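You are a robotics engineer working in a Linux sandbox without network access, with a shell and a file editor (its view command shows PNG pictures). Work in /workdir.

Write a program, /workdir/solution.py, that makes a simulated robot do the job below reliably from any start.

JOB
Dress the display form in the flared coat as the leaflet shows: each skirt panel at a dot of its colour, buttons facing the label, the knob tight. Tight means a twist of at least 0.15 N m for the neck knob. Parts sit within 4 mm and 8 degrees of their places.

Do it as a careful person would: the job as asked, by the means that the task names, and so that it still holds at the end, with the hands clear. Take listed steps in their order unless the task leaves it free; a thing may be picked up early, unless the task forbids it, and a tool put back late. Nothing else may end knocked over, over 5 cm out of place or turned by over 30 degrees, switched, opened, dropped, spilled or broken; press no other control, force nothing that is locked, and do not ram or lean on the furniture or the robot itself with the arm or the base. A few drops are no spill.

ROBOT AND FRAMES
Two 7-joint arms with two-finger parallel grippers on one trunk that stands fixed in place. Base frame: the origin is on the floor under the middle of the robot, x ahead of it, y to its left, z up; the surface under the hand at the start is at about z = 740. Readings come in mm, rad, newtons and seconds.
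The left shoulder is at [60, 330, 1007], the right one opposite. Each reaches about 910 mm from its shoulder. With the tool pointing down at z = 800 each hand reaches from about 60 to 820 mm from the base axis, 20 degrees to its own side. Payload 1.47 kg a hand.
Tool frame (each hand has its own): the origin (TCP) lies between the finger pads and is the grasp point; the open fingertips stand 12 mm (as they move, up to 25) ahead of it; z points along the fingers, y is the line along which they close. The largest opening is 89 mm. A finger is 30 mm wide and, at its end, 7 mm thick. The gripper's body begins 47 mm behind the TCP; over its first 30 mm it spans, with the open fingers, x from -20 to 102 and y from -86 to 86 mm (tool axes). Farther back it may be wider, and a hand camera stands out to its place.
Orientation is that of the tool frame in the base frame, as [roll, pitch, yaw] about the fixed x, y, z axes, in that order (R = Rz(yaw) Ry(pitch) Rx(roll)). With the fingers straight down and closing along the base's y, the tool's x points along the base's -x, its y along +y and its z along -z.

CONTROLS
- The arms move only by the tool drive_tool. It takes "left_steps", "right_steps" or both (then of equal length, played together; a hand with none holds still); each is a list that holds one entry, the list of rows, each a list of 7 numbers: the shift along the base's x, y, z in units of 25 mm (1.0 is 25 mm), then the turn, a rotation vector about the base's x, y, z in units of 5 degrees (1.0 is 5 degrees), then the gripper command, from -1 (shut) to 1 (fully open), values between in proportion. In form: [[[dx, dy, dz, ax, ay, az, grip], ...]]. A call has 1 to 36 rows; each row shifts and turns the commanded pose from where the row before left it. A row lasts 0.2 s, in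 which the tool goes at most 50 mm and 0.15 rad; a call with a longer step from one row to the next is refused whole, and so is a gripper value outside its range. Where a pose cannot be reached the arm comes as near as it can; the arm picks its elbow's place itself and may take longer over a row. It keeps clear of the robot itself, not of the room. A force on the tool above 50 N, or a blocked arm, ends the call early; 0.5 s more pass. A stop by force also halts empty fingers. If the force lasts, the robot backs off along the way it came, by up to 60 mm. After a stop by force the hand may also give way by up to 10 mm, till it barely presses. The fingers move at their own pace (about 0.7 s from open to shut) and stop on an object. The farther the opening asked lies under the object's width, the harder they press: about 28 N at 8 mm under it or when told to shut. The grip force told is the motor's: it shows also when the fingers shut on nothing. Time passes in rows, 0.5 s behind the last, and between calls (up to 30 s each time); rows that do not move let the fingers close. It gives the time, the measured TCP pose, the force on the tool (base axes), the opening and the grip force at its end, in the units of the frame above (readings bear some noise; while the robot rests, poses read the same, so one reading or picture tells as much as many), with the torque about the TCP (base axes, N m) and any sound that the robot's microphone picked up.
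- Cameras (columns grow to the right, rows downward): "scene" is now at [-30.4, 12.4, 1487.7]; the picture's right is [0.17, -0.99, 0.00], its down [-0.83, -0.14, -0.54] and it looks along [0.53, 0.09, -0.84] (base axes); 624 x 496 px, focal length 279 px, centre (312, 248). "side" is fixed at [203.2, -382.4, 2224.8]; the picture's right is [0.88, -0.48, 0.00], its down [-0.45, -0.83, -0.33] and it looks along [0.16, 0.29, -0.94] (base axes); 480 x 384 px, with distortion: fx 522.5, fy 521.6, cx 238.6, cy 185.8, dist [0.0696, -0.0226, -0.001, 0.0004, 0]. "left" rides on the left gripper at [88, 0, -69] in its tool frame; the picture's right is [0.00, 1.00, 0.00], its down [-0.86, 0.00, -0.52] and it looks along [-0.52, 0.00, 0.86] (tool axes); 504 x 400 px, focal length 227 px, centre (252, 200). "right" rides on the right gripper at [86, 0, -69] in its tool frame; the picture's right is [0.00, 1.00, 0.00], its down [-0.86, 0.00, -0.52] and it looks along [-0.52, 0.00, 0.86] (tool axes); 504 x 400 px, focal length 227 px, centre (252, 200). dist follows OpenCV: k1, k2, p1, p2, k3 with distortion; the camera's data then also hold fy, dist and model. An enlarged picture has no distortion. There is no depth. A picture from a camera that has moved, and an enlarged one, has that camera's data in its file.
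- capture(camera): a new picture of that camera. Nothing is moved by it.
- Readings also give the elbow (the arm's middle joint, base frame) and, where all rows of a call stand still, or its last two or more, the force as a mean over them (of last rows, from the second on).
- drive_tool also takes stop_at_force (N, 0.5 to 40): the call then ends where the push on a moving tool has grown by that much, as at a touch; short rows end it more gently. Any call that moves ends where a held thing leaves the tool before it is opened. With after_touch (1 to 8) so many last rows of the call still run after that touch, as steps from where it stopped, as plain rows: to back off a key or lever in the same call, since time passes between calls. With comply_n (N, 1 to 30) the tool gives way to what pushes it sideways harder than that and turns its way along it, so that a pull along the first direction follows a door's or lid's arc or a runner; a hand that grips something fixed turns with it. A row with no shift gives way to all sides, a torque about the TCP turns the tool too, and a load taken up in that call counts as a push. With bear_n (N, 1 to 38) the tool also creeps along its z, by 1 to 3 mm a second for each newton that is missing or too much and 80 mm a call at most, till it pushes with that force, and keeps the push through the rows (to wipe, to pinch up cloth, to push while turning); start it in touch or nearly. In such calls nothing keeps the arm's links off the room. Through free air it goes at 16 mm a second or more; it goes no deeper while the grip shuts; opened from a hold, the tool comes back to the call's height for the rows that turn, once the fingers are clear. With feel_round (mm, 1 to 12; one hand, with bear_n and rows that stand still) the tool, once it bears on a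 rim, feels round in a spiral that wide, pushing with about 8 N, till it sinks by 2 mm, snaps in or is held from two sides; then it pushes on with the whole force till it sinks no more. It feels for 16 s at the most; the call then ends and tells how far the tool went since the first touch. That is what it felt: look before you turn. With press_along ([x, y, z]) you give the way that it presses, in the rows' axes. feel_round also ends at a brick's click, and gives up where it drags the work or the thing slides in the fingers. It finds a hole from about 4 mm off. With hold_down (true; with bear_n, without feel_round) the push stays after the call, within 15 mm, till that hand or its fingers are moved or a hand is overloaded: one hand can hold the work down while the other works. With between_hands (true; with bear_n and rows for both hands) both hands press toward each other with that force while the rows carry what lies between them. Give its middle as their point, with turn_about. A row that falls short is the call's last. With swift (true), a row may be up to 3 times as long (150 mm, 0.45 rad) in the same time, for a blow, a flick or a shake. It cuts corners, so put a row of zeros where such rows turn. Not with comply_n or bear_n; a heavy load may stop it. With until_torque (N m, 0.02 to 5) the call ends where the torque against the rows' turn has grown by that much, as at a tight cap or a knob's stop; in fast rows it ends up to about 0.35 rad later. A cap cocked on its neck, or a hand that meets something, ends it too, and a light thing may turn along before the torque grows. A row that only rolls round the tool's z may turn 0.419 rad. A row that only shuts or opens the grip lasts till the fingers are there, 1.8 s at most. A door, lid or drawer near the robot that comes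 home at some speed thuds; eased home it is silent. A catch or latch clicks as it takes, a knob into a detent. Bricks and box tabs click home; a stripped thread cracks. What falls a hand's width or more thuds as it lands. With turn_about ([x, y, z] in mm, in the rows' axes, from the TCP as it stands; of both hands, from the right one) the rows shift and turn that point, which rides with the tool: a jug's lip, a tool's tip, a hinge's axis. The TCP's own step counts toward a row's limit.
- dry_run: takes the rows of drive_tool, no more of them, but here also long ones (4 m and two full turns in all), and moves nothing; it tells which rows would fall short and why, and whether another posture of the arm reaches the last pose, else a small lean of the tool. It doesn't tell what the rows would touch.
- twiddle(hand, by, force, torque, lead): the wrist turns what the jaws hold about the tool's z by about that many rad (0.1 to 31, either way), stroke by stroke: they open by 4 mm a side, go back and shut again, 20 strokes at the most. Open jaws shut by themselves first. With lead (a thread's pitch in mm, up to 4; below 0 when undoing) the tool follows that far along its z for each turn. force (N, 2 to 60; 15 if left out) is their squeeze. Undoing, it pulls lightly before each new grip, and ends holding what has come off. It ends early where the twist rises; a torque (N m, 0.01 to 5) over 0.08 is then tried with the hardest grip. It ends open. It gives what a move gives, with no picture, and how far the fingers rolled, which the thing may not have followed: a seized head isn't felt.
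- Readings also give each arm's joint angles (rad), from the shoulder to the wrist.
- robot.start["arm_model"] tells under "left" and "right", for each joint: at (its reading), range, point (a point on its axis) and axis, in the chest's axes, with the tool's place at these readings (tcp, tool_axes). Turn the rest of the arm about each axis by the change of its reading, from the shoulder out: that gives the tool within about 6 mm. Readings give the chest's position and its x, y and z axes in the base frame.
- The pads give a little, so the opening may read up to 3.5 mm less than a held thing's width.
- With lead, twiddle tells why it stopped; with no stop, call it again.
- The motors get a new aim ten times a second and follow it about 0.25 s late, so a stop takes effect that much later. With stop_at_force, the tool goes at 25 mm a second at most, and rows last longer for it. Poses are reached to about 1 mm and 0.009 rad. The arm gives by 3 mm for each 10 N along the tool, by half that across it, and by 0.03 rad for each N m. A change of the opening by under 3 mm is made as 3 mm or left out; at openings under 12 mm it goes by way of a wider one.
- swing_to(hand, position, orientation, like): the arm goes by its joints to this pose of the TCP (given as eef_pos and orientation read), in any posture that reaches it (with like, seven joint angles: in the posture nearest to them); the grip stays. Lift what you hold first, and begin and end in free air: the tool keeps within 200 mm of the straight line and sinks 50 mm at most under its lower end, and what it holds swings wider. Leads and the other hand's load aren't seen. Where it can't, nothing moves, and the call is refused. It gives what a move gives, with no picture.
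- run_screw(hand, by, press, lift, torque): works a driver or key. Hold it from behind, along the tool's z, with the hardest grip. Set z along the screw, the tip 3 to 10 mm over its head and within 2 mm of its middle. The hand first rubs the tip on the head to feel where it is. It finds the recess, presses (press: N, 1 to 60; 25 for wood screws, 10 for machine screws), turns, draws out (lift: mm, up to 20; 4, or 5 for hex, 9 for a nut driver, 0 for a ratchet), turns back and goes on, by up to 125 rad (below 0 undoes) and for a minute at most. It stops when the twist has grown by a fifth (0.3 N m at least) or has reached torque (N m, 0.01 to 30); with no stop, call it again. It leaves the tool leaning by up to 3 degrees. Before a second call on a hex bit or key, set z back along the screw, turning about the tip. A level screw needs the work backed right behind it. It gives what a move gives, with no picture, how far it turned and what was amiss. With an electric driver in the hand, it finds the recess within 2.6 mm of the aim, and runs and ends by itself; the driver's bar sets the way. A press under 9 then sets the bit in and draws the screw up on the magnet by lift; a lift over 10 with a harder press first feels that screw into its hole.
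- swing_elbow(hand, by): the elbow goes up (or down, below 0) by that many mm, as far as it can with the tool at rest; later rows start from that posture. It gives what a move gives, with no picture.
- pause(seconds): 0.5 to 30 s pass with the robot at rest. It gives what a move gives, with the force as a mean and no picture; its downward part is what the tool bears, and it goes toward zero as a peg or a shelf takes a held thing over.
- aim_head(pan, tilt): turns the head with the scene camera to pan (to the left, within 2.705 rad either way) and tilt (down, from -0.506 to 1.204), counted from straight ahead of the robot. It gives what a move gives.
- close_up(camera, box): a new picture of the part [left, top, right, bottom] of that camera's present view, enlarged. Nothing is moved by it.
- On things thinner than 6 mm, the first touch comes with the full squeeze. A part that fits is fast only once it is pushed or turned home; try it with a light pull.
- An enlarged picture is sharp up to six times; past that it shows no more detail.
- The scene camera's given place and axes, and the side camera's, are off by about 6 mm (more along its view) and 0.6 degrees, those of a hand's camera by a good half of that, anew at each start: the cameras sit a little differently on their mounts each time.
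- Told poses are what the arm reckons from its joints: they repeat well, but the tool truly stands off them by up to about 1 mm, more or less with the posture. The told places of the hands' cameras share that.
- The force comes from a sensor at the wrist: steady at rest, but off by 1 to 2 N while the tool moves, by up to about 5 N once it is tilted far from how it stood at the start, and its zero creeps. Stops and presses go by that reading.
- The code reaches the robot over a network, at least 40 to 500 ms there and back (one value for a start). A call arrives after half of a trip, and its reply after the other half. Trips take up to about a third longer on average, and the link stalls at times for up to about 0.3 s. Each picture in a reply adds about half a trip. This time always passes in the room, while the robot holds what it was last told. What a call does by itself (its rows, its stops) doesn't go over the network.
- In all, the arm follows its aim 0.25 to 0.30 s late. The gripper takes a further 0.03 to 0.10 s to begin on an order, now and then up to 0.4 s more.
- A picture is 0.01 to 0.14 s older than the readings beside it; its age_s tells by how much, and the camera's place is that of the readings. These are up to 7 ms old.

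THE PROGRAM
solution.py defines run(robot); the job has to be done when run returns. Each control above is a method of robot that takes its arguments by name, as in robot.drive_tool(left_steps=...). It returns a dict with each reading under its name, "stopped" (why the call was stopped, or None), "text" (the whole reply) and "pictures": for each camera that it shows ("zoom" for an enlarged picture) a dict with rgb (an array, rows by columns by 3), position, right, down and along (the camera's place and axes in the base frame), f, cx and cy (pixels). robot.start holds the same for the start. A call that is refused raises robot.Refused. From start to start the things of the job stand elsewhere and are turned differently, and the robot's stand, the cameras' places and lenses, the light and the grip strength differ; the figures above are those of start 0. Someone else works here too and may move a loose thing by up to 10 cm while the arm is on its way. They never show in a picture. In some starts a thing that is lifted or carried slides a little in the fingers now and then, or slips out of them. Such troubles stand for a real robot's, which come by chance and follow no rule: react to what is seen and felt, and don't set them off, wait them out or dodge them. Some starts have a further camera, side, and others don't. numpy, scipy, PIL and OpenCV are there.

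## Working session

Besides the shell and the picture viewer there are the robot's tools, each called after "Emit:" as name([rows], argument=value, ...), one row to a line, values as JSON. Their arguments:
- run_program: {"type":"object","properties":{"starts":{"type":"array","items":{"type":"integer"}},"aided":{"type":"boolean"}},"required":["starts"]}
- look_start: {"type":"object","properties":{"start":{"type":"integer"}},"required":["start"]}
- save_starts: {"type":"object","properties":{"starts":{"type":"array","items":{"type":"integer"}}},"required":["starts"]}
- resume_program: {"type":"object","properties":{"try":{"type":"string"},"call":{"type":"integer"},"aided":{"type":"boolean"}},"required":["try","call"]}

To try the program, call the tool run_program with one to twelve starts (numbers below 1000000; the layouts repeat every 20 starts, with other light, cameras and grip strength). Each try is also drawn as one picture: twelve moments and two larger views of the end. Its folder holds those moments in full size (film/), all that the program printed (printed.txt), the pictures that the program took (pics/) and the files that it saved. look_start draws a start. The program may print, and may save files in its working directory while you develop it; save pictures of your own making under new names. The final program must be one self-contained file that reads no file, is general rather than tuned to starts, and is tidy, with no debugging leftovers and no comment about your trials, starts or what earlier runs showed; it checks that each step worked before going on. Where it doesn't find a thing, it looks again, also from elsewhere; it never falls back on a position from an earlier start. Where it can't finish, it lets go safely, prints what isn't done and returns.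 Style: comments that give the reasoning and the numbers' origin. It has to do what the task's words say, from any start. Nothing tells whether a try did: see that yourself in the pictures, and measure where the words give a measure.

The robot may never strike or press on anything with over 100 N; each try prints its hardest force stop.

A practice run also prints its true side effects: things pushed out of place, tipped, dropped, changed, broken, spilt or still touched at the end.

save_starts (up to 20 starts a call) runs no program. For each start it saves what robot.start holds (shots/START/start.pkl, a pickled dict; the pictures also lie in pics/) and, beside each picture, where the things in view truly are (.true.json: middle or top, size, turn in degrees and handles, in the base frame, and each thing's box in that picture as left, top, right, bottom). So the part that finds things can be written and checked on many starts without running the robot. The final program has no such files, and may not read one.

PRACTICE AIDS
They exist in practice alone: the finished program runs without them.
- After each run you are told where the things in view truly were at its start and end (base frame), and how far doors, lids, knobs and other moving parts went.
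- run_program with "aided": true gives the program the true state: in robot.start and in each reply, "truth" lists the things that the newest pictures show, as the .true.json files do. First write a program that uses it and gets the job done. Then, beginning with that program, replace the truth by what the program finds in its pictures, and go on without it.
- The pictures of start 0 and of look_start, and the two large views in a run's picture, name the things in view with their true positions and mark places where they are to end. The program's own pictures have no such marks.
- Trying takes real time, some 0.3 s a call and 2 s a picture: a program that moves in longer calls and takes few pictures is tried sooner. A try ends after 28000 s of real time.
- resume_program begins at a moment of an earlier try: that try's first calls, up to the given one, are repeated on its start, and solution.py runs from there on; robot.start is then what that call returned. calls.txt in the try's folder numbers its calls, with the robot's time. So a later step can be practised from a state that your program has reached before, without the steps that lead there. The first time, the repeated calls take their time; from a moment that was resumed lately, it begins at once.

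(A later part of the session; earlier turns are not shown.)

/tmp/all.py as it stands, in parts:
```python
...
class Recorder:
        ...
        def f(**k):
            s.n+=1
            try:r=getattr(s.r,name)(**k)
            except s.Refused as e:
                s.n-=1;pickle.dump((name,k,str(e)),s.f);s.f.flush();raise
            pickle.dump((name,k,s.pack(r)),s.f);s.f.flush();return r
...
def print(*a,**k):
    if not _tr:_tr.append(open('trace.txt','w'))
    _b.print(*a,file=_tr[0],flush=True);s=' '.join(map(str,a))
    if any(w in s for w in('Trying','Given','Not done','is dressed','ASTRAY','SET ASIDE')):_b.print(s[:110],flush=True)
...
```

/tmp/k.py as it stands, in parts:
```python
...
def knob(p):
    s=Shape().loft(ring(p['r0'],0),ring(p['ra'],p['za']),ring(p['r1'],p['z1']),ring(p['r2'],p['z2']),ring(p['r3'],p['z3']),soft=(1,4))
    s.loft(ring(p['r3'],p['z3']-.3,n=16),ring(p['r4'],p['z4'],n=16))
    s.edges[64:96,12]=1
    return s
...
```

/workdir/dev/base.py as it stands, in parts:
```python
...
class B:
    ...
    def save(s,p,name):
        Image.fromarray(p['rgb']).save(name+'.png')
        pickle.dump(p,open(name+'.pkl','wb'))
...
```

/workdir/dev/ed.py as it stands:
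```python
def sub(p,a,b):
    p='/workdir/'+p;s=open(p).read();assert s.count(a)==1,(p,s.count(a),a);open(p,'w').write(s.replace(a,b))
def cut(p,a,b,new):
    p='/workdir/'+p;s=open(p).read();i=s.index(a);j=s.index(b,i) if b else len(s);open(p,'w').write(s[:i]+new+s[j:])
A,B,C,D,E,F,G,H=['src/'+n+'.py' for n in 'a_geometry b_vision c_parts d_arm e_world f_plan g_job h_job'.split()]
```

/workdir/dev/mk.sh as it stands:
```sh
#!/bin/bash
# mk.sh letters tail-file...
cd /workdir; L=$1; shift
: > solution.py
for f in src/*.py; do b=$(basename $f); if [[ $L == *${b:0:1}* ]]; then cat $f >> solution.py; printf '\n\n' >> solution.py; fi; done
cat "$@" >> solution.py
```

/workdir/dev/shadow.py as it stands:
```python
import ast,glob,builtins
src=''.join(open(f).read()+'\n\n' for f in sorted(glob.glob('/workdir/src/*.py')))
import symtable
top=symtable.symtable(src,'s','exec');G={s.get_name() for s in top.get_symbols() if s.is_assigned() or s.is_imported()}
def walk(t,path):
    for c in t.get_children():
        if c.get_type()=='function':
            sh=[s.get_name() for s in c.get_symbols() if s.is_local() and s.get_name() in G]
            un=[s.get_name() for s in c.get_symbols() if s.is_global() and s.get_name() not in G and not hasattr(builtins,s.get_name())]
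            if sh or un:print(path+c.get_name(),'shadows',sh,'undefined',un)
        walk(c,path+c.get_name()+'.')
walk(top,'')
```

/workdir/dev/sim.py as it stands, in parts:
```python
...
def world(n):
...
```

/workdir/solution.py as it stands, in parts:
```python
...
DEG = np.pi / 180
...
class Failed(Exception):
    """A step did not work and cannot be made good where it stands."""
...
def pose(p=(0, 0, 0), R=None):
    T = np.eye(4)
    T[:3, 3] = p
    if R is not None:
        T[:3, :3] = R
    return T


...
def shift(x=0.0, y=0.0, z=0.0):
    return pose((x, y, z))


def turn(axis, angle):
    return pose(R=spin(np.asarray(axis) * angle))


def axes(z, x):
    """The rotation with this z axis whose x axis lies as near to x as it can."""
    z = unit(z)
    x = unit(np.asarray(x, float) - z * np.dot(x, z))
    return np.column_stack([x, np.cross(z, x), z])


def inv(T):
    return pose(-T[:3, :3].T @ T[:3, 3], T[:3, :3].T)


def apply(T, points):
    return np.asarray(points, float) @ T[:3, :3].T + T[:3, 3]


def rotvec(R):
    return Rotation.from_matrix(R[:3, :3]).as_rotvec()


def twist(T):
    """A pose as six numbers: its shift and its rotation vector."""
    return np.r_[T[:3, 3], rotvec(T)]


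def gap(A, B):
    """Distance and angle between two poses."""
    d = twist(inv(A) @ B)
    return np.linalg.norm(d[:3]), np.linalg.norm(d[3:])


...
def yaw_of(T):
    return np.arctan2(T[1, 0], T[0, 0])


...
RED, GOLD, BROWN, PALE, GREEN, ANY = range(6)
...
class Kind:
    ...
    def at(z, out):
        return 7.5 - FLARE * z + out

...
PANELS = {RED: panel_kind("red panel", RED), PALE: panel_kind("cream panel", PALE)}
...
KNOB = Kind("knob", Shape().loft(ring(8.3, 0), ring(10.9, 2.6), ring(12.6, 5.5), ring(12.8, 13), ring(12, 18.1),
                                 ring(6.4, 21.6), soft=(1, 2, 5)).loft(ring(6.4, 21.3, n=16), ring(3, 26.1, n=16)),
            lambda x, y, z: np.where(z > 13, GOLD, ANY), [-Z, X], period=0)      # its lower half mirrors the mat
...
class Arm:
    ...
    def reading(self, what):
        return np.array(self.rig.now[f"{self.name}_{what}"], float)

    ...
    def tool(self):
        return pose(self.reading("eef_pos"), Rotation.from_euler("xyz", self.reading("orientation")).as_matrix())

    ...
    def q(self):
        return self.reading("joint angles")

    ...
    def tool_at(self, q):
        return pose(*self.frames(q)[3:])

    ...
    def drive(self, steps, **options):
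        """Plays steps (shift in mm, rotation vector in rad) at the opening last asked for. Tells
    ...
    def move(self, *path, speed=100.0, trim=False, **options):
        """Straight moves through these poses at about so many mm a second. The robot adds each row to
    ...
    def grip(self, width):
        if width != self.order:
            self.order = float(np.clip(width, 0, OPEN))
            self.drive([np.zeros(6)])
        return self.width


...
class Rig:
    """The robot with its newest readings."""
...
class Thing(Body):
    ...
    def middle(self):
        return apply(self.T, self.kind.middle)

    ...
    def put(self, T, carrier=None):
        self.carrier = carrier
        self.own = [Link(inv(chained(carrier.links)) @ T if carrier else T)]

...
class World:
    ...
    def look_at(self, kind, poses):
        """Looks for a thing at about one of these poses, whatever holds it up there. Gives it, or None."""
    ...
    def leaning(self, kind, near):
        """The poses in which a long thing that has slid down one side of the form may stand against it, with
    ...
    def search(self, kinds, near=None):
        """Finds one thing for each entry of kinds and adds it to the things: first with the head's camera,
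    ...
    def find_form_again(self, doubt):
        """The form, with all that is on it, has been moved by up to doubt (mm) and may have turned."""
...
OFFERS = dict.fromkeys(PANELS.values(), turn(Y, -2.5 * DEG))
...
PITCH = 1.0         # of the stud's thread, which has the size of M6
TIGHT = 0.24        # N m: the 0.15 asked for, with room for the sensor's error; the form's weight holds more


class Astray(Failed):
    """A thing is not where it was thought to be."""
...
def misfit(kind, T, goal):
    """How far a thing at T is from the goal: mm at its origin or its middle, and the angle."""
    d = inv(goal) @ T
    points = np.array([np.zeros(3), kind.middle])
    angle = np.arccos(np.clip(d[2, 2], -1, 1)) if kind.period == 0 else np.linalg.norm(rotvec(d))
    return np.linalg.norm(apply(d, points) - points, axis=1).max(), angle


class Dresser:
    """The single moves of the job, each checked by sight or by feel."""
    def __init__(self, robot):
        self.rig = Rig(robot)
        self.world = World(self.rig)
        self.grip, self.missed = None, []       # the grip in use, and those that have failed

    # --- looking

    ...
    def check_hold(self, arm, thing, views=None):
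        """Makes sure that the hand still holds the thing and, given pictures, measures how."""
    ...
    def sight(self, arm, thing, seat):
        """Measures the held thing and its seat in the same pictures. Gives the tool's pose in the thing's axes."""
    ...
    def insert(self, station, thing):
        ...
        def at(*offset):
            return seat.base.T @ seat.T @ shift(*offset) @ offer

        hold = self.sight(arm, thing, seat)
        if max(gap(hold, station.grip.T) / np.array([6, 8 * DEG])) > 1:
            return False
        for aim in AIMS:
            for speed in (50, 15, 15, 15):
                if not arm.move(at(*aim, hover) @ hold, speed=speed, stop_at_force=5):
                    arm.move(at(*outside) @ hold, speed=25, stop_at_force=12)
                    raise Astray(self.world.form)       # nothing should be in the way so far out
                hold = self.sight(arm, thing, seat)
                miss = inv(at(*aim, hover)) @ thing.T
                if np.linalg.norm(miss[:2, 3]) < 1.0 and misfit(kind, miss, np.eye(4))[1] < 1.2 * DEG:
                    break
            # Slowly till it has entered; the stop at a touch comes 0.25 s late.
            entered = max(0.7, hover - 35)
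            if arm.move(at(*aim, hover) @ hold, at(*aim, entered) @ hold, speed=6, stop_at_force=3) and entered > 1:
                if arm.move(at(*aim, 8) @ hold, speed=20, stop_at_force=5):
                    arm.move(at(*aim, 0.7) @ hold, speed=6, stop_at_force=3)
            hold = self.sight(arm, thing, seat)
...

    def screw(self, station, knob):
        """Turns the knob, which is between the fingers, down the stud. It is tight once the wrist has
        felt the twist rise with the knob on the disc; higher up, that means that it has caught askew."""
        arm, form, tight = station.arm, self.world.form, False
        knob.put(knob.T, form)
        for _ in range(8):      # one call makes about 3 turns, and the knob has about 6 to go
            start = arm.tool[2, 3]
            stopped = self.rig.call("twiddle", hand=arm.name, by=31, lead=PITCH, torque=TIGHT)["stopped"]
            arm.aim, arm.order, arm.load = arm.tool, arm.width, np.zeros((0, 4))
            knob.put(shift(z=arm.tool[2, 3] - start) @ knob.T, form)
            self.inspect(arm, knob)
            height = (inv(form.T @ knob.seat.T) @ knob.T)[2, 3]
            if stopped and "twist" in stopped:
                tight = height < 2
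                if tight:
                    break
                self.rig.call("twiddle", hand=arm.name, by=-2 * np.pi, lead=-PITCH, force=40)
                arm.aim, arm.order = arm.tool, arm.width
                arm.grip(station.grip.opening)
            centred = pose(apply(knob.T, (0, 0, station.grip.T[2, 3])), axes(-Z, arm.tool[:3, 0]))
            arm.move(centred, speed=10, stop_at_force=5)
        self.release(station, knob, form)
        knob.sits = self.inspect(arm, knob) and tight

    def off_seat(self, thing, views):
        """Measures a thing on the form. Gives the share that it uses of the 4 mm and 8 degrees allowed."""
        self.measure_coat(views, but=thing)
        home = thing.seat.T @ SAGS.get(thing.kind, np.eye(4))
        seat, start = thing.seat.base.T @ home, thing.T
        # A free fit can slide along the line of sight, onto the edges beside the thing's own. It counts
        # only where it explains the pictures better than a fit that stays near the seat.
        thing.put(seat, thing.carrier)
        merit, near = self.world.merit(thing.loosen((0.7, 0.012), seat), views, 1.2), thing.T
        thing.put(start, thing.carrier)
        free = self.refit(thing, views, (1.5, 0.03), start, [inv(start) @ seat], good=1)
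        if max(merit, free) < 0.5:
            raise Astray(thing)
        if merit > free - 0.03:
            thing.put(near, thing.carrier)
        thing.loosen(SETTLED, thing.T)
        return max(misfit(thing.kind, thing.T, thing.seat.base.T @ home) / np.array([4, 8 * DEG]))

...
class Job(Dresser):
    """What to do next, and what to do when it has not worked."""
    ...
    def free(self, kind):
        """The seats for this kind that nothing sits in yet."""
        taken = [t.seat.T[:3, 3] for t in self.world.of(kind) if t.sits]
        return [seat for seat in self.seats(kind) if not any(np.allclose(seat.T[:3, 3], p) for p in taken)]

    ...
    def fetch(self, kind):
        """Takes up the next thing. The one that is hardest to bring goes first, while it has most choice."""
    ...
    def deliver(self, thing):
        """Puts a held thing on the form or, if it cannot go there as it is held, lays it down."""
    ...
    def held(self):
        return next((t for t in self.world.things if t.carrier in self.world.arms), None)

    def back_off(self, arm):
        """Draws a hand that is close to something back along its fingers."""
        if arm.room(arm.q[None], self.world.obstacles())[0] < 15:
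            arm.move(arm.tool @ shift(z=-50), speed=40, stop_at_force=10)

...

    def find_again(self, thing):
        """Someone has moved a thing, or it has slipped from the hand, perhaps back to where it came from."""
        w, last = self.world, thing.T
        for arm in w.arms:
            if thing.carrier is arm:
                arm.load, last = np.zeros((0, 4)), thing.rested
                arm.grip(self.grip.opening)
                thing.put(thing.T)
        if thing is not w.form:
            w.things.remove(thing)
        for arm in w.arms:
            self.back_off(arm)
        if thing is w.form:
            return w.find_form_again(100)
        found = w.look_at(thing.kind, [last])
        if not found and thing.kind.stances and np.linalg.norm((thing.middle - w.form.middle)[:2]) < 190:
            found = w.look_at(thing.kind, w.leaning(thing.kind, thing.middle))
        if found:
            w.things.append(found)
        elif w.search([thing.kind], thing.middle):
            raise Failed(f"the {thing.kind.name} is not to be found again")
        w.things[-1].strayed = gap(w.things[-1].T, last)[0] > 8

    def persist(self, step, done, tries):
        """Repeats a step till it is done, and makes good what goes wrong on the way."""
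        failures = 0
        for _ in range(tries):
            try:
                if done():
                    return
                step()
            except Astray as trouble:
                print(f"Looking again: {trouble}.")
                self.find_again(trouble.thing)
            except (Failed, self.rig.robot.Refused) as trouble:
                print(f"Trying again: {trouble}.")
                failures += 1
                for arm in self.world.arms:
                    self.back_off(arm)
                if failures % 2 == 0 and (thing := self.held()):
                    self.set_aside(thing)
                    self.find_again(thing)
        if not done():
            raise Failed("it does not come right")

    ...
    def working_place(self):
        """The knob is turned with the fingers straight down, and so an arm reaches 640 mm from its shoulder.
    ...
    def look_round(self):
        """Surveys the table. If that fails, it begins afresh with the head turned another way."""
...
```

View /workdir/runs/045_start49/film.png

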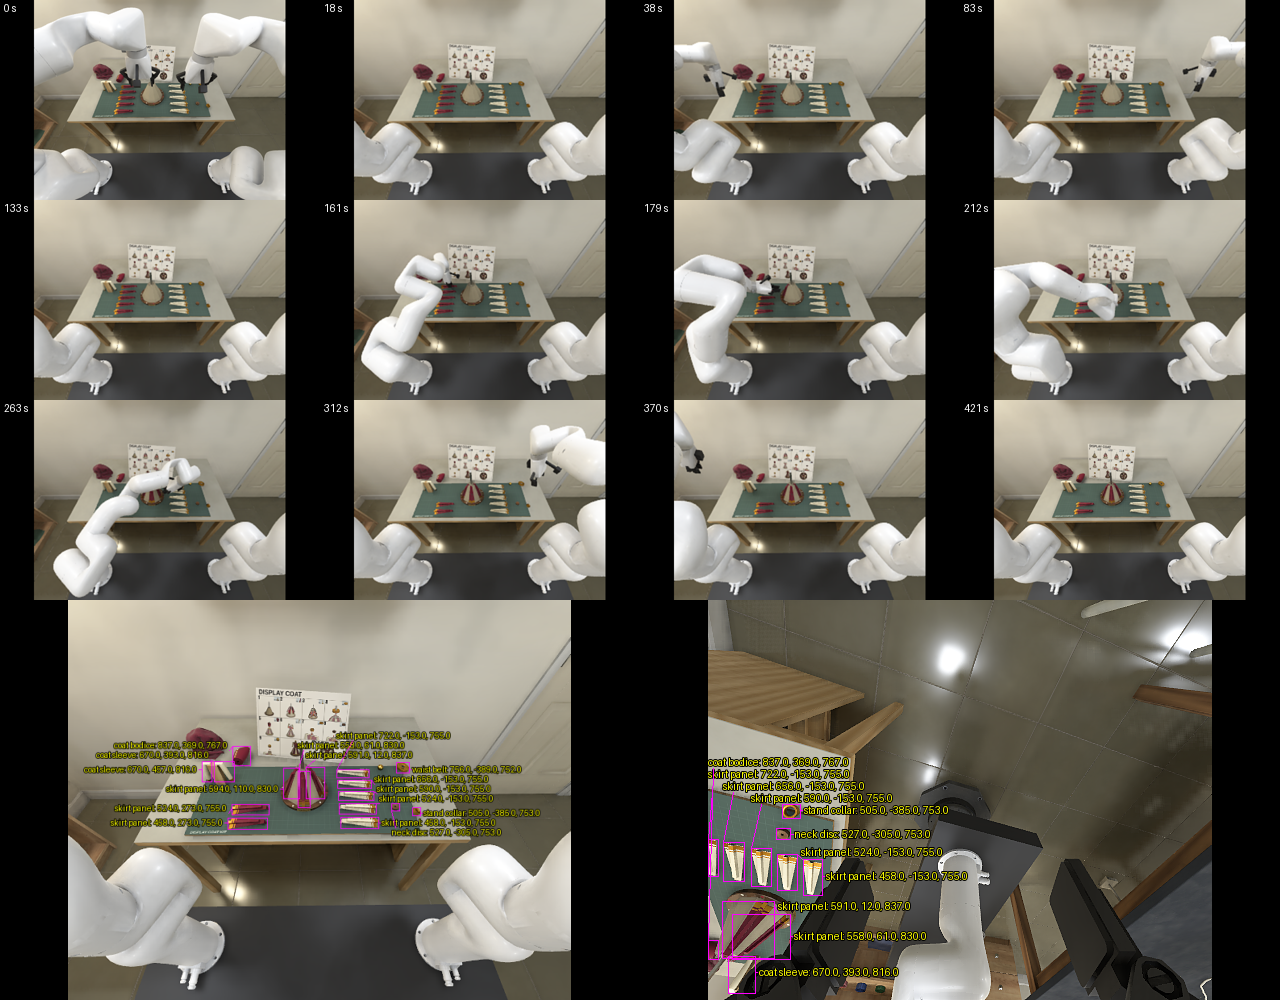

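```bash
cd /workdir && sed -n 92,124p runs/045_start49/calls.txt | awk '{printf "%s:%s:%s ", $1,$2,$4}'; python3 - <<'E'
from PIL import Image, ImageDraw
p='/workdir/runs/045_start49/pics/'
ns=[114,117,122,123,128,129,134,135,138,143,149,154]
W=Image.new('RGB',(1600,960))
for k,n in enumerate(ns):
    i=Image.open(f'{p}{n}_zoom.png').convert('RGB');i.thumbnail((400,320));ImageDraw.Draw(i).text((3,3),str(n),fill=(0,255,255));W.paste(i,(k%4*400,k//4*320))
W.save('/tmp/m.png')
E
sed -n '/def leaning/,/^    def [a-z]*_[a-z]*(self, [a-z]*, [a-z]*, [a-z]*, /p' src/e_world.py | head -40; sed -n '/def look_at/,/def search/p' src/e_world.py | head -60
```

```text
92:209.2:close_up 93:212.4:drive_tool 94:212.6:close_up 95:213.9:drive_tool 96:215.7:drive_tool 97:215.9:close_up 98:219.0:swing_to 99:222.8:swing_to 100:224.2:swing_to 101:224.4:close_up 102:224.7:close_up 103:226.8:drive_tool 104:229.1:drive_tool 105:230.2:drive_tool 106:233.0:drive_tool 107:233.2:close_up 108:233.5:close_up 109:238.8:swing_to 110:240.6:swing_to 111:246.0:swing_to 112:246.2:close_up 113:246.5:close_up 114:248.4:drive_tool 115:250.1:drive_tool 116:250.3:close_up 117:263.2:drive_tool 118:266.2:swing_to 119:268.1:swing_to 120:268.3:close_up 121:272.0:swing_to 122:274.5:swing_to 123:277.8:swing_to 124:280.2:swing_to     def leaning(self, kind, near):
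        """The poses in which a long thing that has slid down one side of the form may stand against it, with
        its foot on the base or the mat. Each is tilted till its upper part touches."""
        coat = [t.distance for t in self.things if t.rides(self.form)]
        side = np.arctan2(*apply(inv(self.form.T), near)[1::-1])
        for stance in kind.stances:
            upper = np.array([(*p, 0) for p in kind.hull if apply(stance, p)[2] > 20])
            tilts = np.array([turn(Y, -a * DEG) @ stance for a in range(8, 70)])
            for a in range(-48, 49, 4):
                for radius, z in ((90, 0), (99, 0), (105, -BASE), (114, -BASE), (126, -BASE), (140, -BASE)):
                    poses = self.form.T @ turn(Z, side + a * DEG) @ shift(radius, 0, z) @ tilts
                    yield poses[np.argmax(clearance(placed(upper, poses), coat) < 0.5)]

    def tiles(self, rows, columns):
        """Spots spread over the mat and the table beside and behind it."""
        x, y = self.mat_half
        return [apply(self.mat, (u, v, 0)) for u in np.linspace(-x - 30, x + 130, 2 * rows + 1)[1::2]
                for v in np.linspace(-y - 170, y + 170, 2 * columns + 1)[1::2]]

    def search(self, kinds, near=None):
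        """Finds one thing for each entry of kinds and adds it to the things: first with the head's camera,
        then from above with a hand's, and then once more from a lower angle. Gives the kinds not found."""
        missing = list(kinds)

        def add(thing, views):
            if thing and not self.taken(thing.kind, thing.T):
                thing.put(thing.T)
                missing.remove(thing.kind)
                for things in (self.things, *(view.blockers for view in views)):
                    things.append(thing)

        def look(pictures, half):
            views, doubtful = [view for view, _ in pictures], []
            for kind in dict.fromkeys(missing):
                seen = [s for view, centres in pictures
                        for s in self.sightings(kind, view, centres, half, missing.count(kind))]
                for sighting in sorted(seen, key=lambda s: -s.merit):
                    # One picture will do for a thing that lies untouched, the way that the kit is laid out.
                    thing = sighting.things[0]
                    plain = near is None and sighting.merit > 0.74 and kind.lying(thing.T) is kind.rests[0]
    def look_at(self, kind, poses):
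        """Looks for a thing at about one of these poses, whatever holds it up there. Gives it, or None."""
        things, fits = [Thing(kind, T).loosen(TIPPED) for T in poses], []
        corners = np.vstack([thing.corners for thing in things])
        view = self.photo(self.overlook(corners.mean(0), 300, (55, 70, 40)), corners, 35)
        for thing in sorted(things, key=lambda t: -self.colour_share(t, view))[:12]:
            slide(view, thing, thing.own[0], 8)
            merit = self.merit(thing, [view], 4)
            if merit > 0.35 and not self.taken(kind, thing.T):
                fits.append((merit, thing))
        fits.sort(key=lambda f: -self.evidence(*f, [view]))
        return self.second_look(Sighting(fits[0][0], [thing for _, thing in fits[:5]], view)) if fits else None

    def leaning(self, kind, near):
        """The poses in which a long thing that has slid down one side of the form may stand against it, with
        its foot on the base or the mat. Each is tilted till its upper part touches."""
        coat = [t.distance for t in self.things if t.rides(self.form)]
        side = np.arctan2(*apply(inv(self.form.T), near)[1::-1])
        for stance in kind.stances:
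            upper = np.array([(*p, 0) for p in kind.hull if apply(stance, p)[2] > 20])
            tilts = np.array([turn(Y, -a * DEG) @ stance for a in range(8, 70)])
            for a in range(-48, 49, 4):
                for radius, z in ((90, 0), (99, 0), (105, -BASE), (114, -BASE), (126, -BASE), (140, -BASE)):
                    poses = self.form.T @ turn(Z, side + a * DEG) @ shift(radius, 0, z) @ tilts
                    yield poses[np.argmax(clearance(placed(upper, poses), coat) < 0.5)]

    def tiles(self, rows, columns):
        """Spots spread over the mat and the table beside and behind it."""
        x, y = self.mat_half
        return [apply(self.mat, (u, v, 0)) for u in np.linspace(-x - 30, x + 130, 2 * rows + 1)[1::2]
                for v in np.linspace(-y - 170, y + 170, 2 * columns + 1)[1::2]]

    def search(self, kinds, near=None):
```

View /tmp/m.png

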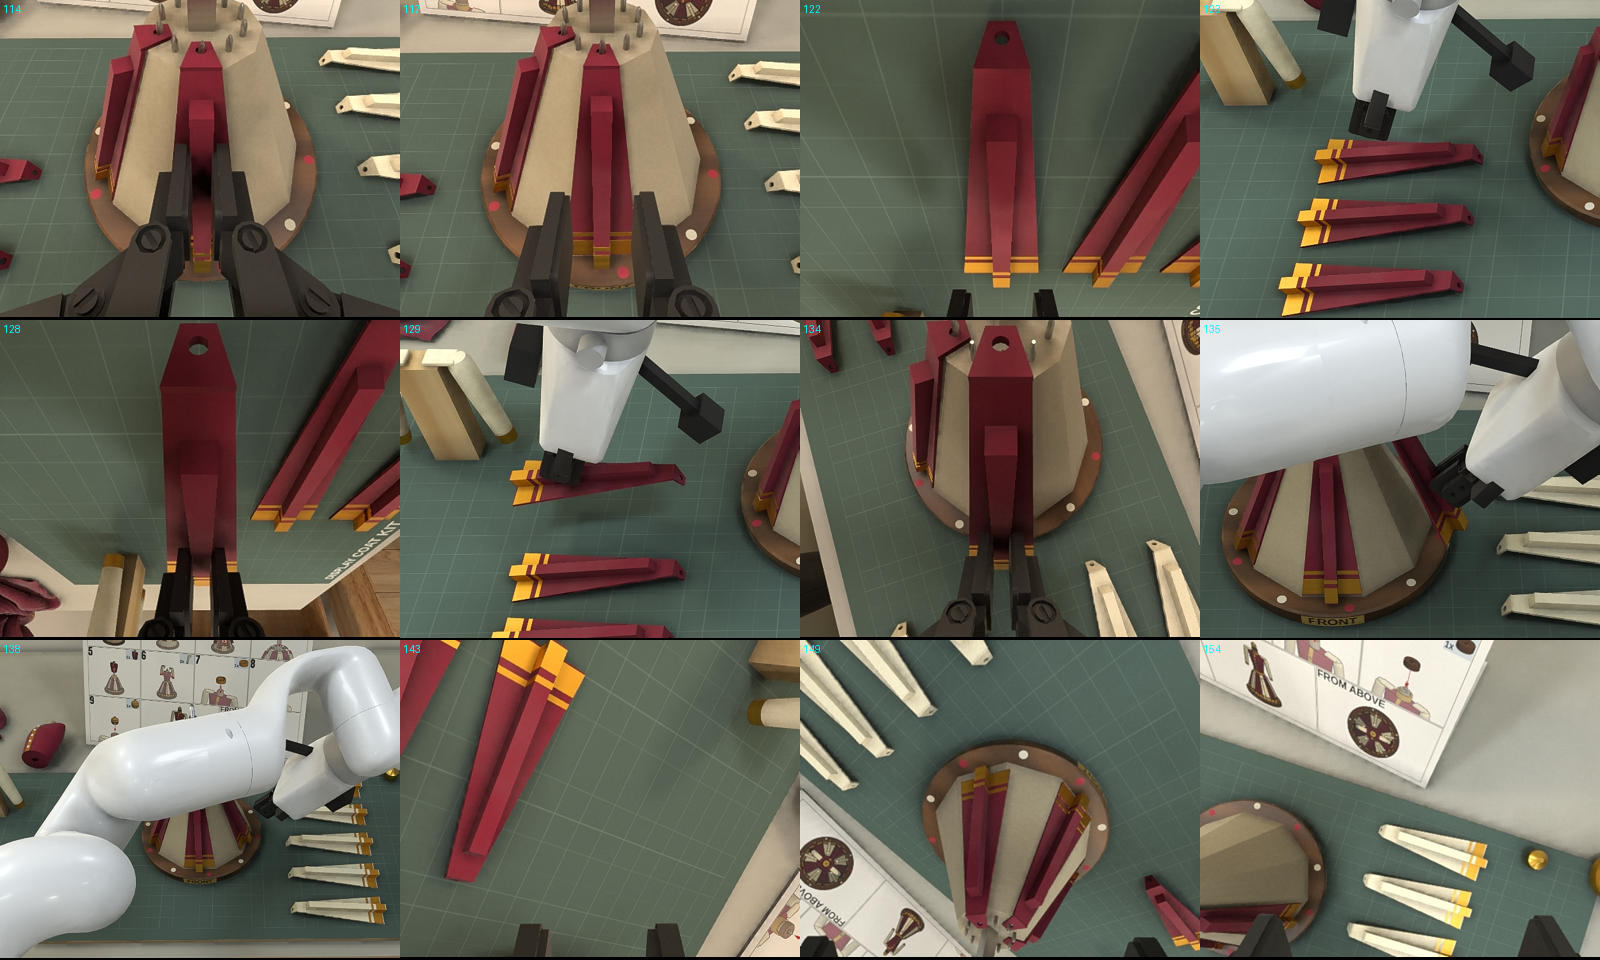

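```bash
cd /workdir && sed -n '/^class Thing/,/^class World/p' src/e_world.py; sed -n '/def overlook/,/^    def /p' src/e_world.py; sed -n '/def second_look/,/def look_at/p' src/e_world.py; sed -n '/def check_hold/,/def measure_coat/p' src/g_job.py; sed -n '/def taken/,/^    def /p' src/e_world.py
```

```text
class Thing(Body):
    """A thing of the job. It lies by itself, or it rides on a carrier: an arm or another thing."""

    def __init__(self, kind, T):
        self.kind, self.shape = kind, kind.shape
        self.carrier, self.own = None, [Link(T)]
        self.rested = T                         # where it was before it was taken up
        self.seat, self.sits = None, False      # the seat that it was left in, and whether it sits well
        self.strayed = False                    # whether it has come to lie here by chance

    @property
    def links(self):
        return (self.carrier.links if self.carrier else []) + self.own

    @property
    def middle(self):
        return apply(self.T, self.kind.middle)

    @property
    def corners(self):
        return apply(self.T, self.kind.skin[::len(self.kind.skin) // 150])

    def rides(self, other):
        """Whether it moves with the other, an arm or a thing."""
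        return other is self or (self.carrier is not None and (
            self.carrier is other or (isinstance(self.carrier, Thing) and self.carrier.rides(other))))

    def put(self, T, carrier=None):
        self.carrier = carrier
        self.own = [Link(inv(chained(carrier.links)) @ T if carrier else T)]

    def loosen(self, sigma, frame=None):
        """Lets fits move it by about sigma in a frame's axes; by default, level ones at its middle."""
        frame = pose(self.middle) if frame is None else frame
        base = chained(self.carrier.links) if self.carrier else np.eye(4)
        self.own = [Link(inv(base) @ frame, sigma), Link(inv(frame) @ self.T)]
        return self

    def distance(self, points):
        return self.kind.bulk.distance(apply(inv(self.T), points))


class World:
    def overlook(self, centre, distance, elevations, avoid=None):
        """Has the nearer hand that can look at a spot, from the side of its shoulder if possible, and
        from well off the direction avoid. Gives the arm, or None."""
        for arm in sorted(self.arms, key=lambda a: np.linalg.norm(a.shoulder - centre)):
            if len(arm.load):
                continue
            home = np.arctan2(*(arm.shoulder - centre)[1::-1])
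            directions = [heading(home + a * DEG, e * DEG) for e in elevations for a in (0, 45, -45, 90, -90)]
            directions = [d for d in directions if avoid is None or d @ avoid < np.cos(35 * DEG)]
            self.park(arm.other)
            if self.vantage(arm, centre, distance, directions, centre + ring(15, 12, n=6)):
                return arm
        return None

    # --- finding things

    def ways_to_lie(self, kind, T, eye):
    def second_look(self, sighting):
        """Looks at the spot from nearby and from another side. Two pictures also give the pose of a thing
        that leans on something: the best fit so far is jolted and fitted again. Gives the thing, or None."""
        kind, spot, views = sighting.things[0].kind, sighting.things[0].middle, [sighting.view]
        for distance in (230, 320, 410):
            if arm := self.overlook(spot, distance, (55, 70, 40), avoid=unit(views[0].T[:3, 3] - spot)):
                break
        else:
            return None
        views.append(self.photo(arm, spot + ring(kind.radius, 0, n=8), 35))
        guesses = [thing.T for thing in sighting.things + self.sighting(kind, views[1], spot).things]
        rng, best = np.random.default_rng(0), (-np.inf, 0, None)
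        for i in range(len(guesses) + 50):
            if i < len(guesses):
                thing = Thing(kind, guesses[i]).loosen(TIPPED)
            elif best[1] < 0.84:
                T = (best[2].T if i % 2 else guesses[rng.integers(len(guesses))]) @ pose(kind.middle)
                T = T @ pose(rng.normal(0, 6, 3), spin(rng.normal(0, 10 / kind.radius, 3))) @ pose(-kind.middle)
                thing = Thing(kind, T).loosen(ASKEW)
                slide(views[i // 2 % 2], thing, thing.own[0], 8)
            else:
                break
            merit = self.merit(thing, views, 6) - max(0.0, self.sunk(kind, thing.T, 6) - 4) / 20
            best = max(best, (self.evidence(merit, thing, views), merit, thing), key=lambda b: b[0])
        return Thing(kind, best[2].T) if best[1] > 0.68 and not self.taken(kind, best[2].T) else None

    def look_at(self, kind, poses):
    def check_hold(self, arm, thing, views=None):
        """Makes sure that the hand still holds the thing and, given pictures, measures how."""
        if not arm.holds:
            raise Astray(thing)
        if views:
            pivots = [turn(Y, a * DEG) for a in (10, -10, 20, -20, 32, -32, 45, -45)]
            if self.refit(thing, views, in_hand(thing.kind), arm.tool @ shift(z=20), pivots) < 0.5:
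                raise Failed(f"the {thing.kind.name} is not to be made out in the hand")
            self.note_load(arm, thing)

    @staticmethod
    def note_load(arm, thing):
        points = apply(inv(arm.tool) @ thing.T, thing.kind.hull)
        arm.load = np.column_stack([points, np.full(len(points), 2.0)])

    def measure_coat(self, views, *also, but=None):
    def taken(self, kind, T):
        """Whether a thing that is known already fills that place."""
        return any(np.mean(t.distance(apply(T, kind.skin[::20])) < 0) > 0.3
                   or (t.kind is kind and max(gap(t.T, T) / np.array([6, 8 * DEG])) < 1) for t in self.things)

    def guesses(self, kind, view, centres, half):
```

```bash
cd /workdir && cp -r src src_bak_c12 && python3 - <<'E'
exec(open('/workdir/dev/ed.py').read())
sub(G,'''                if not arm.move(at(*aim, hover) @ hold, speed=speed, stop_at_force=5):
                    arm.move(at(*outside) @ hold, speed=25, stop_at_force=12)
''','''                if not arm.move(at(*aim, hover) @ hold, speed=speed, stop_at_force=5):
                    self.check_hold(arm, thing)         # a move also ends where the thing slips out
                    arm.move(at(*outside) @ hold, speed=25, stop_at_force=12)
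                    self.check_hold(arm, thing)
''')
s=open(G).read()
a=s.index('    def screw(self');b=s.index('    def off_seat(self')
s=s[:a]+'''    def screw(self, station, knob):
        """Turns the knob, which is between the fingers, down the stud. It is tight once the wrist has
        felt the twist rise with the knob on the disc; higher up, that means that it has caught askew."""
        arm, form, tight = station.arm, self.world.form, False

        def twiddle(by, **options):
            reply = self.rig.call("twiddle", hand=arm.name, by=by, lead=PITCH if by > 0 else -PITCH, **options)
            arm.aim, arm.order, arm.load = arm.tool, arm.width, np.zeros((0, 4))
            return "rose to the torque" in (reply["stopped"] or "")

        knob.put(knob.T, form)
        while self.twiddles and not tight:
            self.twiddles -= 1
            start = arm.tool[2, 3]
            risen = twiddle(31, torque=TIGHT)
            knob.put(shift(z=arm.tool[2, 3] - start) @ knob.T, form)
            self.inspect(arm, knob)
            tight = risen and (inv(form.T @ knob.seat.T) @ knob.T)[2, 3] < 2
            if risen and not tight:
                twiddle(-2 * np.pi, force=40)
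                arm.grip(station.grip.opening)
            centred = pose(apply(knob.T, (0, 0, station.grip.T[2, 3])), axes(-Z, arm.tool[:3, 0]))
            arm.move(centred, speed=10, stop_at_force=5)
        if tight:
            twiddle(2 * np.pi, torque=FIRM)
        self.release(station, knob, form)
        knob.sits = self.inspect(arm, knob) and tight

'''+s[b:]
open(G,'w').write(s)
sub(G,'''TIGHT = 0.24        # N m: the 0.15 asked for, with room for the sensor's error; the form's weight holds more
''','''# N m. The turning wrist feels about half as much again as the knob keeps at rest, so the 0.15 asked for
# is felt as TIGHT. Last strokes up to FIRM give the margin: the pads slip about there, so nothing is forced.
TIGHT, FIRM = 0.24, 0.32
''')
sub(G,'''        self.grip, self.missed = None, []       # the grip in use, and those that have failed
''','''        self.grip, self.missed = None, []       # the grip in use, and those that have failed
        self.twiddles = 18      # calls left for the knob: its 6 turns take 3, and weak jaws need more
''')
s=open(H).read()
a=s.index('    def find_again(self');b=s.index('    def persist(self')
s=s[:a]+'''    def find_again(self, thing):
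        """Someone has moved a thing, or it has slipped from the hand: perhaps back to where it came from,
        onto a seat, where a pin may hold it 7 mm up, or down the side of the form."""
        w, kind, last = self.world, thing.kind, thing.T
        for arm in w.arms:
            if thing.carrier is arm:
                arm.load, last = np.zeros((0, 4)), thing.rested
                arm.grip(self.grip.opening)
                thing.put(thing.T)
        if thing is not w.form:
            w.things.remove(thing)
        for arm in w.arms:
            self.back_off(arm)
        if thing is w.form:
            return w.find_form_again(100)

        def nearest_seat(T):
            return min(self.free(kind), key=lambda seat: misfit(kind, T, seat.base.T @ seat.T)[0])

        found = w.look_at(kind, [last])
        if not found and np.linalg.norm((thing.middle - w.form.middle)[:2]) < 190:
            seat = nearest_seat(thing.T)
            poses = [seat.base.T @ seat.T @ shift(z=z) for z in (0, 7)]
            found = w.look_at(kind, [*poses, *w.leaning(kind, thing.middle)])
        if found:
            w.things.append(found)
        elif w.search([kind], thing.middle):
            raise Failed(f"the {kind.name} is not to be found again")
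        found = w.things[-1]
        found.strayed, seat = gap(found.T, last)[0] > 8, nearest_seat(found.T)
        if max(misfit(kind, found.T, seat.base.T @ seat.T) / np.array([12, 15 * DEG])) < 1:
            found.seat = seat
            found.put(found.T, w.form)

'''+s[b:]
open(H,'w').write(s)
E
cat > dev/t12.py <<'E'
# forced drops over the pin, then the knob alone
import pickle
_ins=Dresser.insert;DROPS=['A','B']
def insert(self,station,thing):
    if not DROPS or thing.kind is KNOB:return _ins(self,station,thing)
    mode=DROPS.pop(0);arm=station.arm;seat=station.stop.tag;hold=self.sight(arm,thing,seat)
    off=(-2.6,0.8,9) if mode=='A' else (-3,-1,9)
    arm.move(seat.base.T@seat.T@shift(*off)@OFFERS[thing.kind]@hold,speed=15,stop_at_force=5)
    o=arm.order;arm.grip(24);arm.move(arm.aim@shift(z=-25),speed=40);arm.grip(o);print('dropped',mode,arm.holds)
    if mode=='A':raise Astray(thing)
    raise Astray(self.world.form)
Dresser.insert=insert
_fa=Job.find_again
def find_again(self,t):
    _fa(self,t);f=self.world.things[-1]
    if t is not self.world.form:print('found',f.middle.round(),f.seat and twist(inv(f.seat.base.T@f.seat.T)@f.T).round(2))
Job.find_again=find_again
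_insp=Dresser.inspect
def inspect(self,arm,t):
    r=_insp(self,arm,t)
    if t.kind is not KNOB or not r:print('inspect',t.kind.name,r,(inv(t.seat.base.T@t.seat.T)@t.T)[:3,3].round(1))
    return r
Dresser.inspect=inspect
_call=Rig.call
def call(self,c,**k):
    r=_call(self,c,**k)
    if c=='twiddle':print(' tw',k['torque'] if 'torque' in k else '',r.get('fingers rolled'),r.get('strokes'),r[k['hand']+'_eef_pos'][2],r['stopped'])
    return r
Rig.call=call
_release=Dresser.release
def probe(self,station,knob):
    arm=station.arm;pics=[];tq=lambda:float(arm.reading('wrist_torque')[2])
    def centre(at):
        self.inspect(arm,knob);q=arm.q;d=q.copy();d[6]+=.1
        a=(arm.limits[:,6].mean()-q[6])*np.sign(rotvec(inv(arm.tool_at(q))@arm.tool_at(d))[2])+at
        T=pose(apply(knob.T,(0,0,station.grip.T[2,3])),axes(-Z,arm.tool[:3,0]));arm.grip(39);arm.move(T,speed=10,stop_at_force=5)
        arm.move(*[T@turn(Z,a*t) for t in(.25,.5,.75,1)],speed=140);arm.move(T@turn(Z,a),speed=10,trim=True)
    centre(0)
    for tag,step,n in(('tight',.08,7),('undo',-.1,12)):
        zero=tq();L=[]
        def snap():
            p=self.rig.call('close_up',camera=arm.name,box=[190,185,314,283])['pictures']['zoom'];L.append((yaw_of(arm.tool),tq()-zero,cv2.imencode('.png',p['rgb'])[1],p['f']))
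        arm.grip(0);F=arm.reading('grasp_force');snap()
        for i in range(n):arm.drive([np.r_[0,0,0,arm.tool[:3,2]*step]]+[np.zeros(6)]*2);arm.aim=arm.tool;snap()
        arm.grip(39);pics.append((tag,L));print(tag,f'F{F:.0f}',*[f'{100*l[1]:.0f}' for l in L[1:]])
    pickle.dump(pics,open('knob.pkl','wb'))
def release(self,station,thing,carrier=None):
    if thing.kind is KNOB and thing.seat and self.twiddles<18 and not hasattr(self,'_probed'):
        self._probed=1;probe(self,station,thing)
    _release(station,thing,carrier)
Dresser.release=release
def work(self):
    self.look_round();w=self.world;self.home=self.working_place();K=PANELS[RED]
    self.persist(lambda:self.deliver(self.held()) if self.held() else self.fetch(K),lambda:len(self.free(K))<4 and not DROPS,12)
    self.twiddles=18;self.persist(lambda:self.deliver(self.held()) if self.held() else self.fetch(KNOB),lambda:hasattr(self,'_probed') or self.twiddles<12,6)
Job.work=work
E
python3 dev/shadow.py | grep -v "undefined \[\]"; awk 'length>120{print FILENAME": "FNR}' src/*; dev/mk.sh abcdefgh dev/t12.py && python3 -c "import runpy;runpy.run_path('solution.py')"
```

```text
(no output)
```

Emit:
run_program(starts=[185,127,49,68])

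```text
start 185: the program ran to its end; ended at 431 s after 195 calls; force stops 0; side effects: none; picture: runs/046_start185/film.png
truly, at the start (base frame, mm): skirt panel middle [358.0, 273.0, 755.0], turned 180.0 degrees; skirt panel middle [424.0, 273.0, 755.0], turned 180.0 degrees; skirt panel middle [490.0, 273.0, 755.0], turned 180.0 degrees; skirt panel middle [556.0, 273.0, 755.0], turned 180.0 degrees; skirt panel middle [622.0, 273.0, 755.0], turned 180.0 degrees; skirt panel middle [358.0, -153.0, 755.0], turned 0.0 degrees; skirt panel middle [424.0, -153.0, 755.0], turned 0.0 degrees; skirt panel middle [490.0, -153.0, 755.0], turned 0.0 degrees; skirt panel middle [556.0, -153.0, 755.0], turned 0.0 degrees; skirt panel middle [622.0, -153.0, 755.0], turned 0.0 degrees; coat sleeve middle [570.0, 457.0, 816.0], turned 90.0 degrees; coat sleeve middle [570.0, 393.0, 816.0], turned -90.0 degrees; waist belt middle [320.0, -16.0, 755.0], turned 135.0 degrees; coat bodice middle [415.0, 542.0, 790.0], turned 107.0 degrees; stand collar middle [507.0, -297.0, 755.0], turned -64.0 degrees; neck disc middle [487.0, -385.0, 751.0], turned -158.0 degrees
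truly, at the end (base frame, mm): skirt panel middle [458.0, 60.0, 830.0], turned -90.0 degrees; skirt panel middle [424.0, 273.0, 755.0], turned 180.0 degrees; skirt panel middle [490.0, 273.0, 755.0], turned 180.0 degrees; skirt panel middle [556.0, 273.0, 755.0], turned 180.0 degrees; skirt panel middle [496.0, 106.0, 838.0], turned -162.0 degrees; skirt panel middle [358.0, -153.0, 755.0], turned 0.0 degrees; skirt panel middle [424.0, -153.0, 755.0], turned 0.0 degrees; skirt panel middle [490.0, -153.0, 755.0], turned 0.0 degrees; skirt panel middle [556.0, -153.0, 755.0], turned 0.0 degrees; skirt panel middle [622.0, -153.0, 755.0], turned 0.0 degrees; coat sleeve middle [570.0, 457.0, 816.0], turned 90.0 degrees; coat sleeve middle [570.0, 393.0, 816.0], turned -90.0 degrees; waist belt middle [320.0, -16.0, 755.0], turned 135.0 degrees; coat bodice middle [415.0, 542.0, 790.0], turned 107.0 degrees; stand collar middle [507.0, -297.0, 755.0], turned -64.0 degrees; neck disc middle [487.0, -385.0, 751.0], turned -158.0 degrees
dropped A False
inspect red panel True [-0.4 -0.3 -0.6]
dropped B False
Looking again: the form has gone astray.
Looking again: the red panel has gone astray.
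found [554. 270. 766.] None
Looking again: the red panel has gone astray.
Given up: the red panel is not to be found again.
Not done: 4 x red panel, 5 x cream panel, 1 x belt, 1 x bodice, 2 x sleeve, 1 x collar, 1 x neck disc, 1 x knob.

start 127: the program ran to its end; ended at 390 s after 177 calls; force stops 0; side effects: none; picture: runs/046_start127/film.png
truly, at the start (base frame, mm): skirt panel middle [308.0, 273.0, 755.0], turned 180.0 degrees; skirt panel middle [374.0, 273.0, 755.0], turned 180.0 degrees; skirt panel middle [440.0, 273.0, 755.0], turned 180.0 degrees; skirt panel middle [506.0, 273.0, 755.0], turned 180.0 degrees; skirt panel middle [572.0, 273.0, 755.0], turned 180.0 degrees; skirt panel middle [308.0, -153.0, 755.0], turned 0.0 degrees; skirt panel middle [374.0, -153.0, 755.0], turned 0.0 degrees; skirt panel middle [440.0, -153.0, 755.0], turned 0.0 degrees; skirt panel middle [506.0, -153.0, 755.0], turned 0.0 degrees; skirt panel middle [572.0, -153.0, 755.0], turned 0.0 degrees; coat sleeve middle [520.0, 457.0, 816.0], turned 90.0 degrees; coat sleeve middle [520.0, 393.0, 816.0], turned -90.0 degrees; waist belt middle [284.0, -331.0, 755.0], turned -40.0 degrees; coat bodice middle [407.0, 532.0, 794.0], turned -56.0 degrees; stand collar middle [361.0, -321.0, 755.0], turned -11.0 degrees; neck disc middle [464.0, -350.0, 753.0], turned 174.0 degrees
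truly, at the end (base frame, mm): skirt panel middle [308.0, 273.0, 755.0], turned 180.0 degrees; skirt panel middle [411.0, 61.0, 838.0], turned -90.0 degrees; skirt panel middle [440.0, 273.0, 755.0], turned 180.0 degrees; skirt panel middle [506.0, 273.0, 755.0], turned 180.0 degrees; skirt panel middle [572.0, 273.0, 755.0], turned 180.0 degrees; skirt panel middle [308.0, -153.0, 755.0], turned 0.0 degrees; skirt panel middle [374.0, -153.0, 755.0], turned 0.0 degrees; skirt panel middle [440.0, -153.0, 755.0], turned 0.0 degrees; skirt panel middle [506.0, -153.0, 755.0], turned 0.0 degrees; skirt panel middle [572.0, -153.0, 755.0], turned 0.0 degrees; coat sleeve middle [520.0, 457.0, 816.0], turned 90.0 degrees; coat sleeve middle [520.0, 393.0, 816.0], turned -90.0 degrees; waist belt middle [284.0, -331.0, 755.0], turned -40.0 degrees; coat bodice middle [407.0, 532.0, 794.0], turned -56.0 degrees; stand collar middle [361.0, -321.0, 755.0], turned -11.0 degrees; neck disc middle [464.0, -350.0, 753.0], turned 174.0 degrees
dropped A False
inspect red panel False [-3.4  0.4  6.9]
dropped B False
Looking again: the form has gone astray.
Looking again: the red panel has gone astray.
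Given up: the red panel is not to be found again.
Not done: 5 x red panel, 5 x cream panel, 1 x belt, 1 x bodice, 2 x sleeve, 1 x collar, 1 x neck disc, 1 x knob.

start 49: the program ran to its end; ended at 463 s after 194 calls; force stops 0; side effects: none; picture: runs/046_start49/film.png
truly, at the start (base frame, mm): skirt panel middle [458.0, 273.0, 755.0], turned 180.0 degrees; skirt panel middle [524.0, 273.0, 755.0], turned 180.0 degrees; skirt panel middle [590.0, 273.0, 755.0], turned 180.0 degrees; skirt panel middle [656.0, 273.0, 755.0], turned 180.0 degrees; skirt panel middle [722.0, 273.0, 755.0], turned 180.0 degrees; skirt panel middle [458.0, -153.0, 755.0], turned 0.0 degrees; skirt panel middle [524.0, -153.0, 755.0], turned 0.0 degrees; skirt panel middle [590.0, -153.0, 755.0], turned 0.0 degrees; skirt panel middle [656.0, -153.0, 755.0], turned 0.0 degrees; skirt panel middle [722.0, -153.0, 755.0], turned 0.0 degrees; coat sleeve middle [670.0, 457.0, 816.0], turned 90.0 degrees; coat sleeve middle [670.0, 393.0, 816.0], turned -90.0 degrees; waist belt middle [756.0, -389.0, 752.0], turned -99.0 degrees; coat bodice middle [837.0, 369.0, 767.0], turned -99.0 degrees; stand collar middle [505.0, -385.0, 753.0], turned -98.0 degrees; neck disc middle [527.0, -305.0, 753.0], turned -50.0 degrees
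truly, at the end (base frame, mm): skirt panel middle [458.0, 273.0, 755.0], turned -180.0 degrees; skirt panel middle [524.0, 273.0, 755.0], turned -180.0 degrees; skirt panel middle [590.0, 273.0, 755.0], turned 180.0 degrees; skirt panel middle [558.0, 61.0, 830.0], turned -90.0 degrees; skirt panel middle [593.0, 109.0, 830.0], turned -162.0 degrees; skirt panel middle [458.0, -153.0, 755.0], turned 0.0 degrees; skirt panel middle [524.0, -153.0, 755.0], turned 0.0 degrees; skirt panel middle [590.0, -153.0, 755.0], turned 0.0 degrees; skirt panel middle [656.0, -153.0, 755.0], turned 0.0 degrees; skirt panel middle [722.0, -153.0, 755.0], turned 0.0 degrees; coat sleeve middle [670.0, 457.0, 816.0], turned 90.0 degrees; coat sleeve middle [670.0, 393.0, 816.0], turned -90.0 degrees; waist belt middle [756.0, -389.0, 752.0], turned -99.0 degrees; coat bodice middle [837.0, 369.0, 767.0], turned -99.0 degrees; stand collar middle [505.0, -385.0, 753.0], turned -98.0 degrees; neck disc middle [527.0, -305.0, 753.0], turned -50.0 degrees
dropped A False
inspect red panel True [-0.6 -0.  -0.1]
dropped B False
Looking again: the form has gone astray.
Looking again: the red panel has gone astray.
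Given up: the red panel is not to be found again.
Not done: 4 x red panel, 5 x cream panel, 1 x belt, 1 x bodice, 2 x sleeve, 1 x collar, 1 x neck disc, 1 x knob.

start 68: the program ran to its end; ended at 424 s after 167 calls; force stops 0; side effects: none; picture: runs/046_start68/film.png
truly, at the start (base frame, mm): skirt panel middle [308.0, 173.0, 755.0], turned 180.0 degrees; skirt panel middle [374.0, 173.0, 755.0], turned 180.0 degrees; skirt panel middle [440.0, 173.0, 755.0], turned 180.0 degrees; skirt panel middle [506.0, 173.0, 755.0], turned 180.0 degrees; skirt panel middle [572.0, 173.0, 755.0], turned 180.0 degrees; skirt panel middle [308.0, -253.0, 755.0], turned 0.0 degrees; skirt panel middle [374.0, -253.0, 755.0], turned 0.0 degrees; skirt panel middle [440.0, -253.0, 755.0], turned 0.0 degrees; skirt panel middle [506.0, -253.0, 755.0], turned 0.0 degrees; skirt panel middle [572.0, -253.0, 755.0], turned 0.0 degrees; coat sleeve middle [520.0, 357.0, 816.0], turned 90.0 degrees; coat sleeve middle [520.0, 293.0, 816.0], turned -90.0 degrees; waist belt middle [349.0, -474.0, 755.0], turned 165.0 degrees; coat bodice middle [609.0, 300.0, 799.0], turned -165.0 degrees; stand collar middle [465.0, -397.0, 755.0], turned -134.0 degrees; neck disc middle [498.0, -467.0, 753.0], turned -78.0 degrees
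truly, at the end (base frame, mm): skirt panel middle [308.0, 173.0, 755.0], turned 180.0 degrees; skirt panel middle [374.0, 173.0, 755.0], turned 180.0 degrees; skirt panel middle [440.0, 173.0, 755.0], turned 180.0 degrees; skirt panel middle [499.0, -70.0, 838.0], turned 54.0 degrees; skirt panel middle [572.0, 173.0, 755.0], turned 180.0 degrees; skirt panel middle [308.0, -253.0, 755.0], turned 0.0 degrees; skirt panel middle [374.0, -253.0, 755.0], turned 0.0 degrees; skirt panel middle [440.0, -253.0, 755.0], turned 0.0 degrees; skirt panel middle [506.0, -253.0, 755.0], turned 0.0 degrees; skirt panel middle [572.0, -253.0, 755.0], turned 0.0 degrees; coat sleeve middle [520.0, 357.0, 816.0], turned 90.0 degrees; coat sleeve middle [520.0, 293.0, 816.0], turned -90.0 degrees; waist belt middle [349.0, -474.0, 755.0], turned 165.0 degrees; coat bodice middle [609.0, 300.0, 799.0], turned -165.0 degrees; stand collar middle [465.0, -397.0, 755.0], turned -134.0 degrees; neck disc middle [498.0, -467.0, 753.0], turned -78.0 degrees
dropped A False
inspect red panel False [-3.5  0.1  6.6]
dropped B False
Looking again: the form has gone astray.
Looking again: the red panel has gone astray.
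Given up: the red panel is not to be found again.
Not done: 5 x red panel, 5 x cream panel, 1 x belt, 1 x bodice, 2 x sleeve, 1 x collar, 1 x neck disc, 1 x knob.
```

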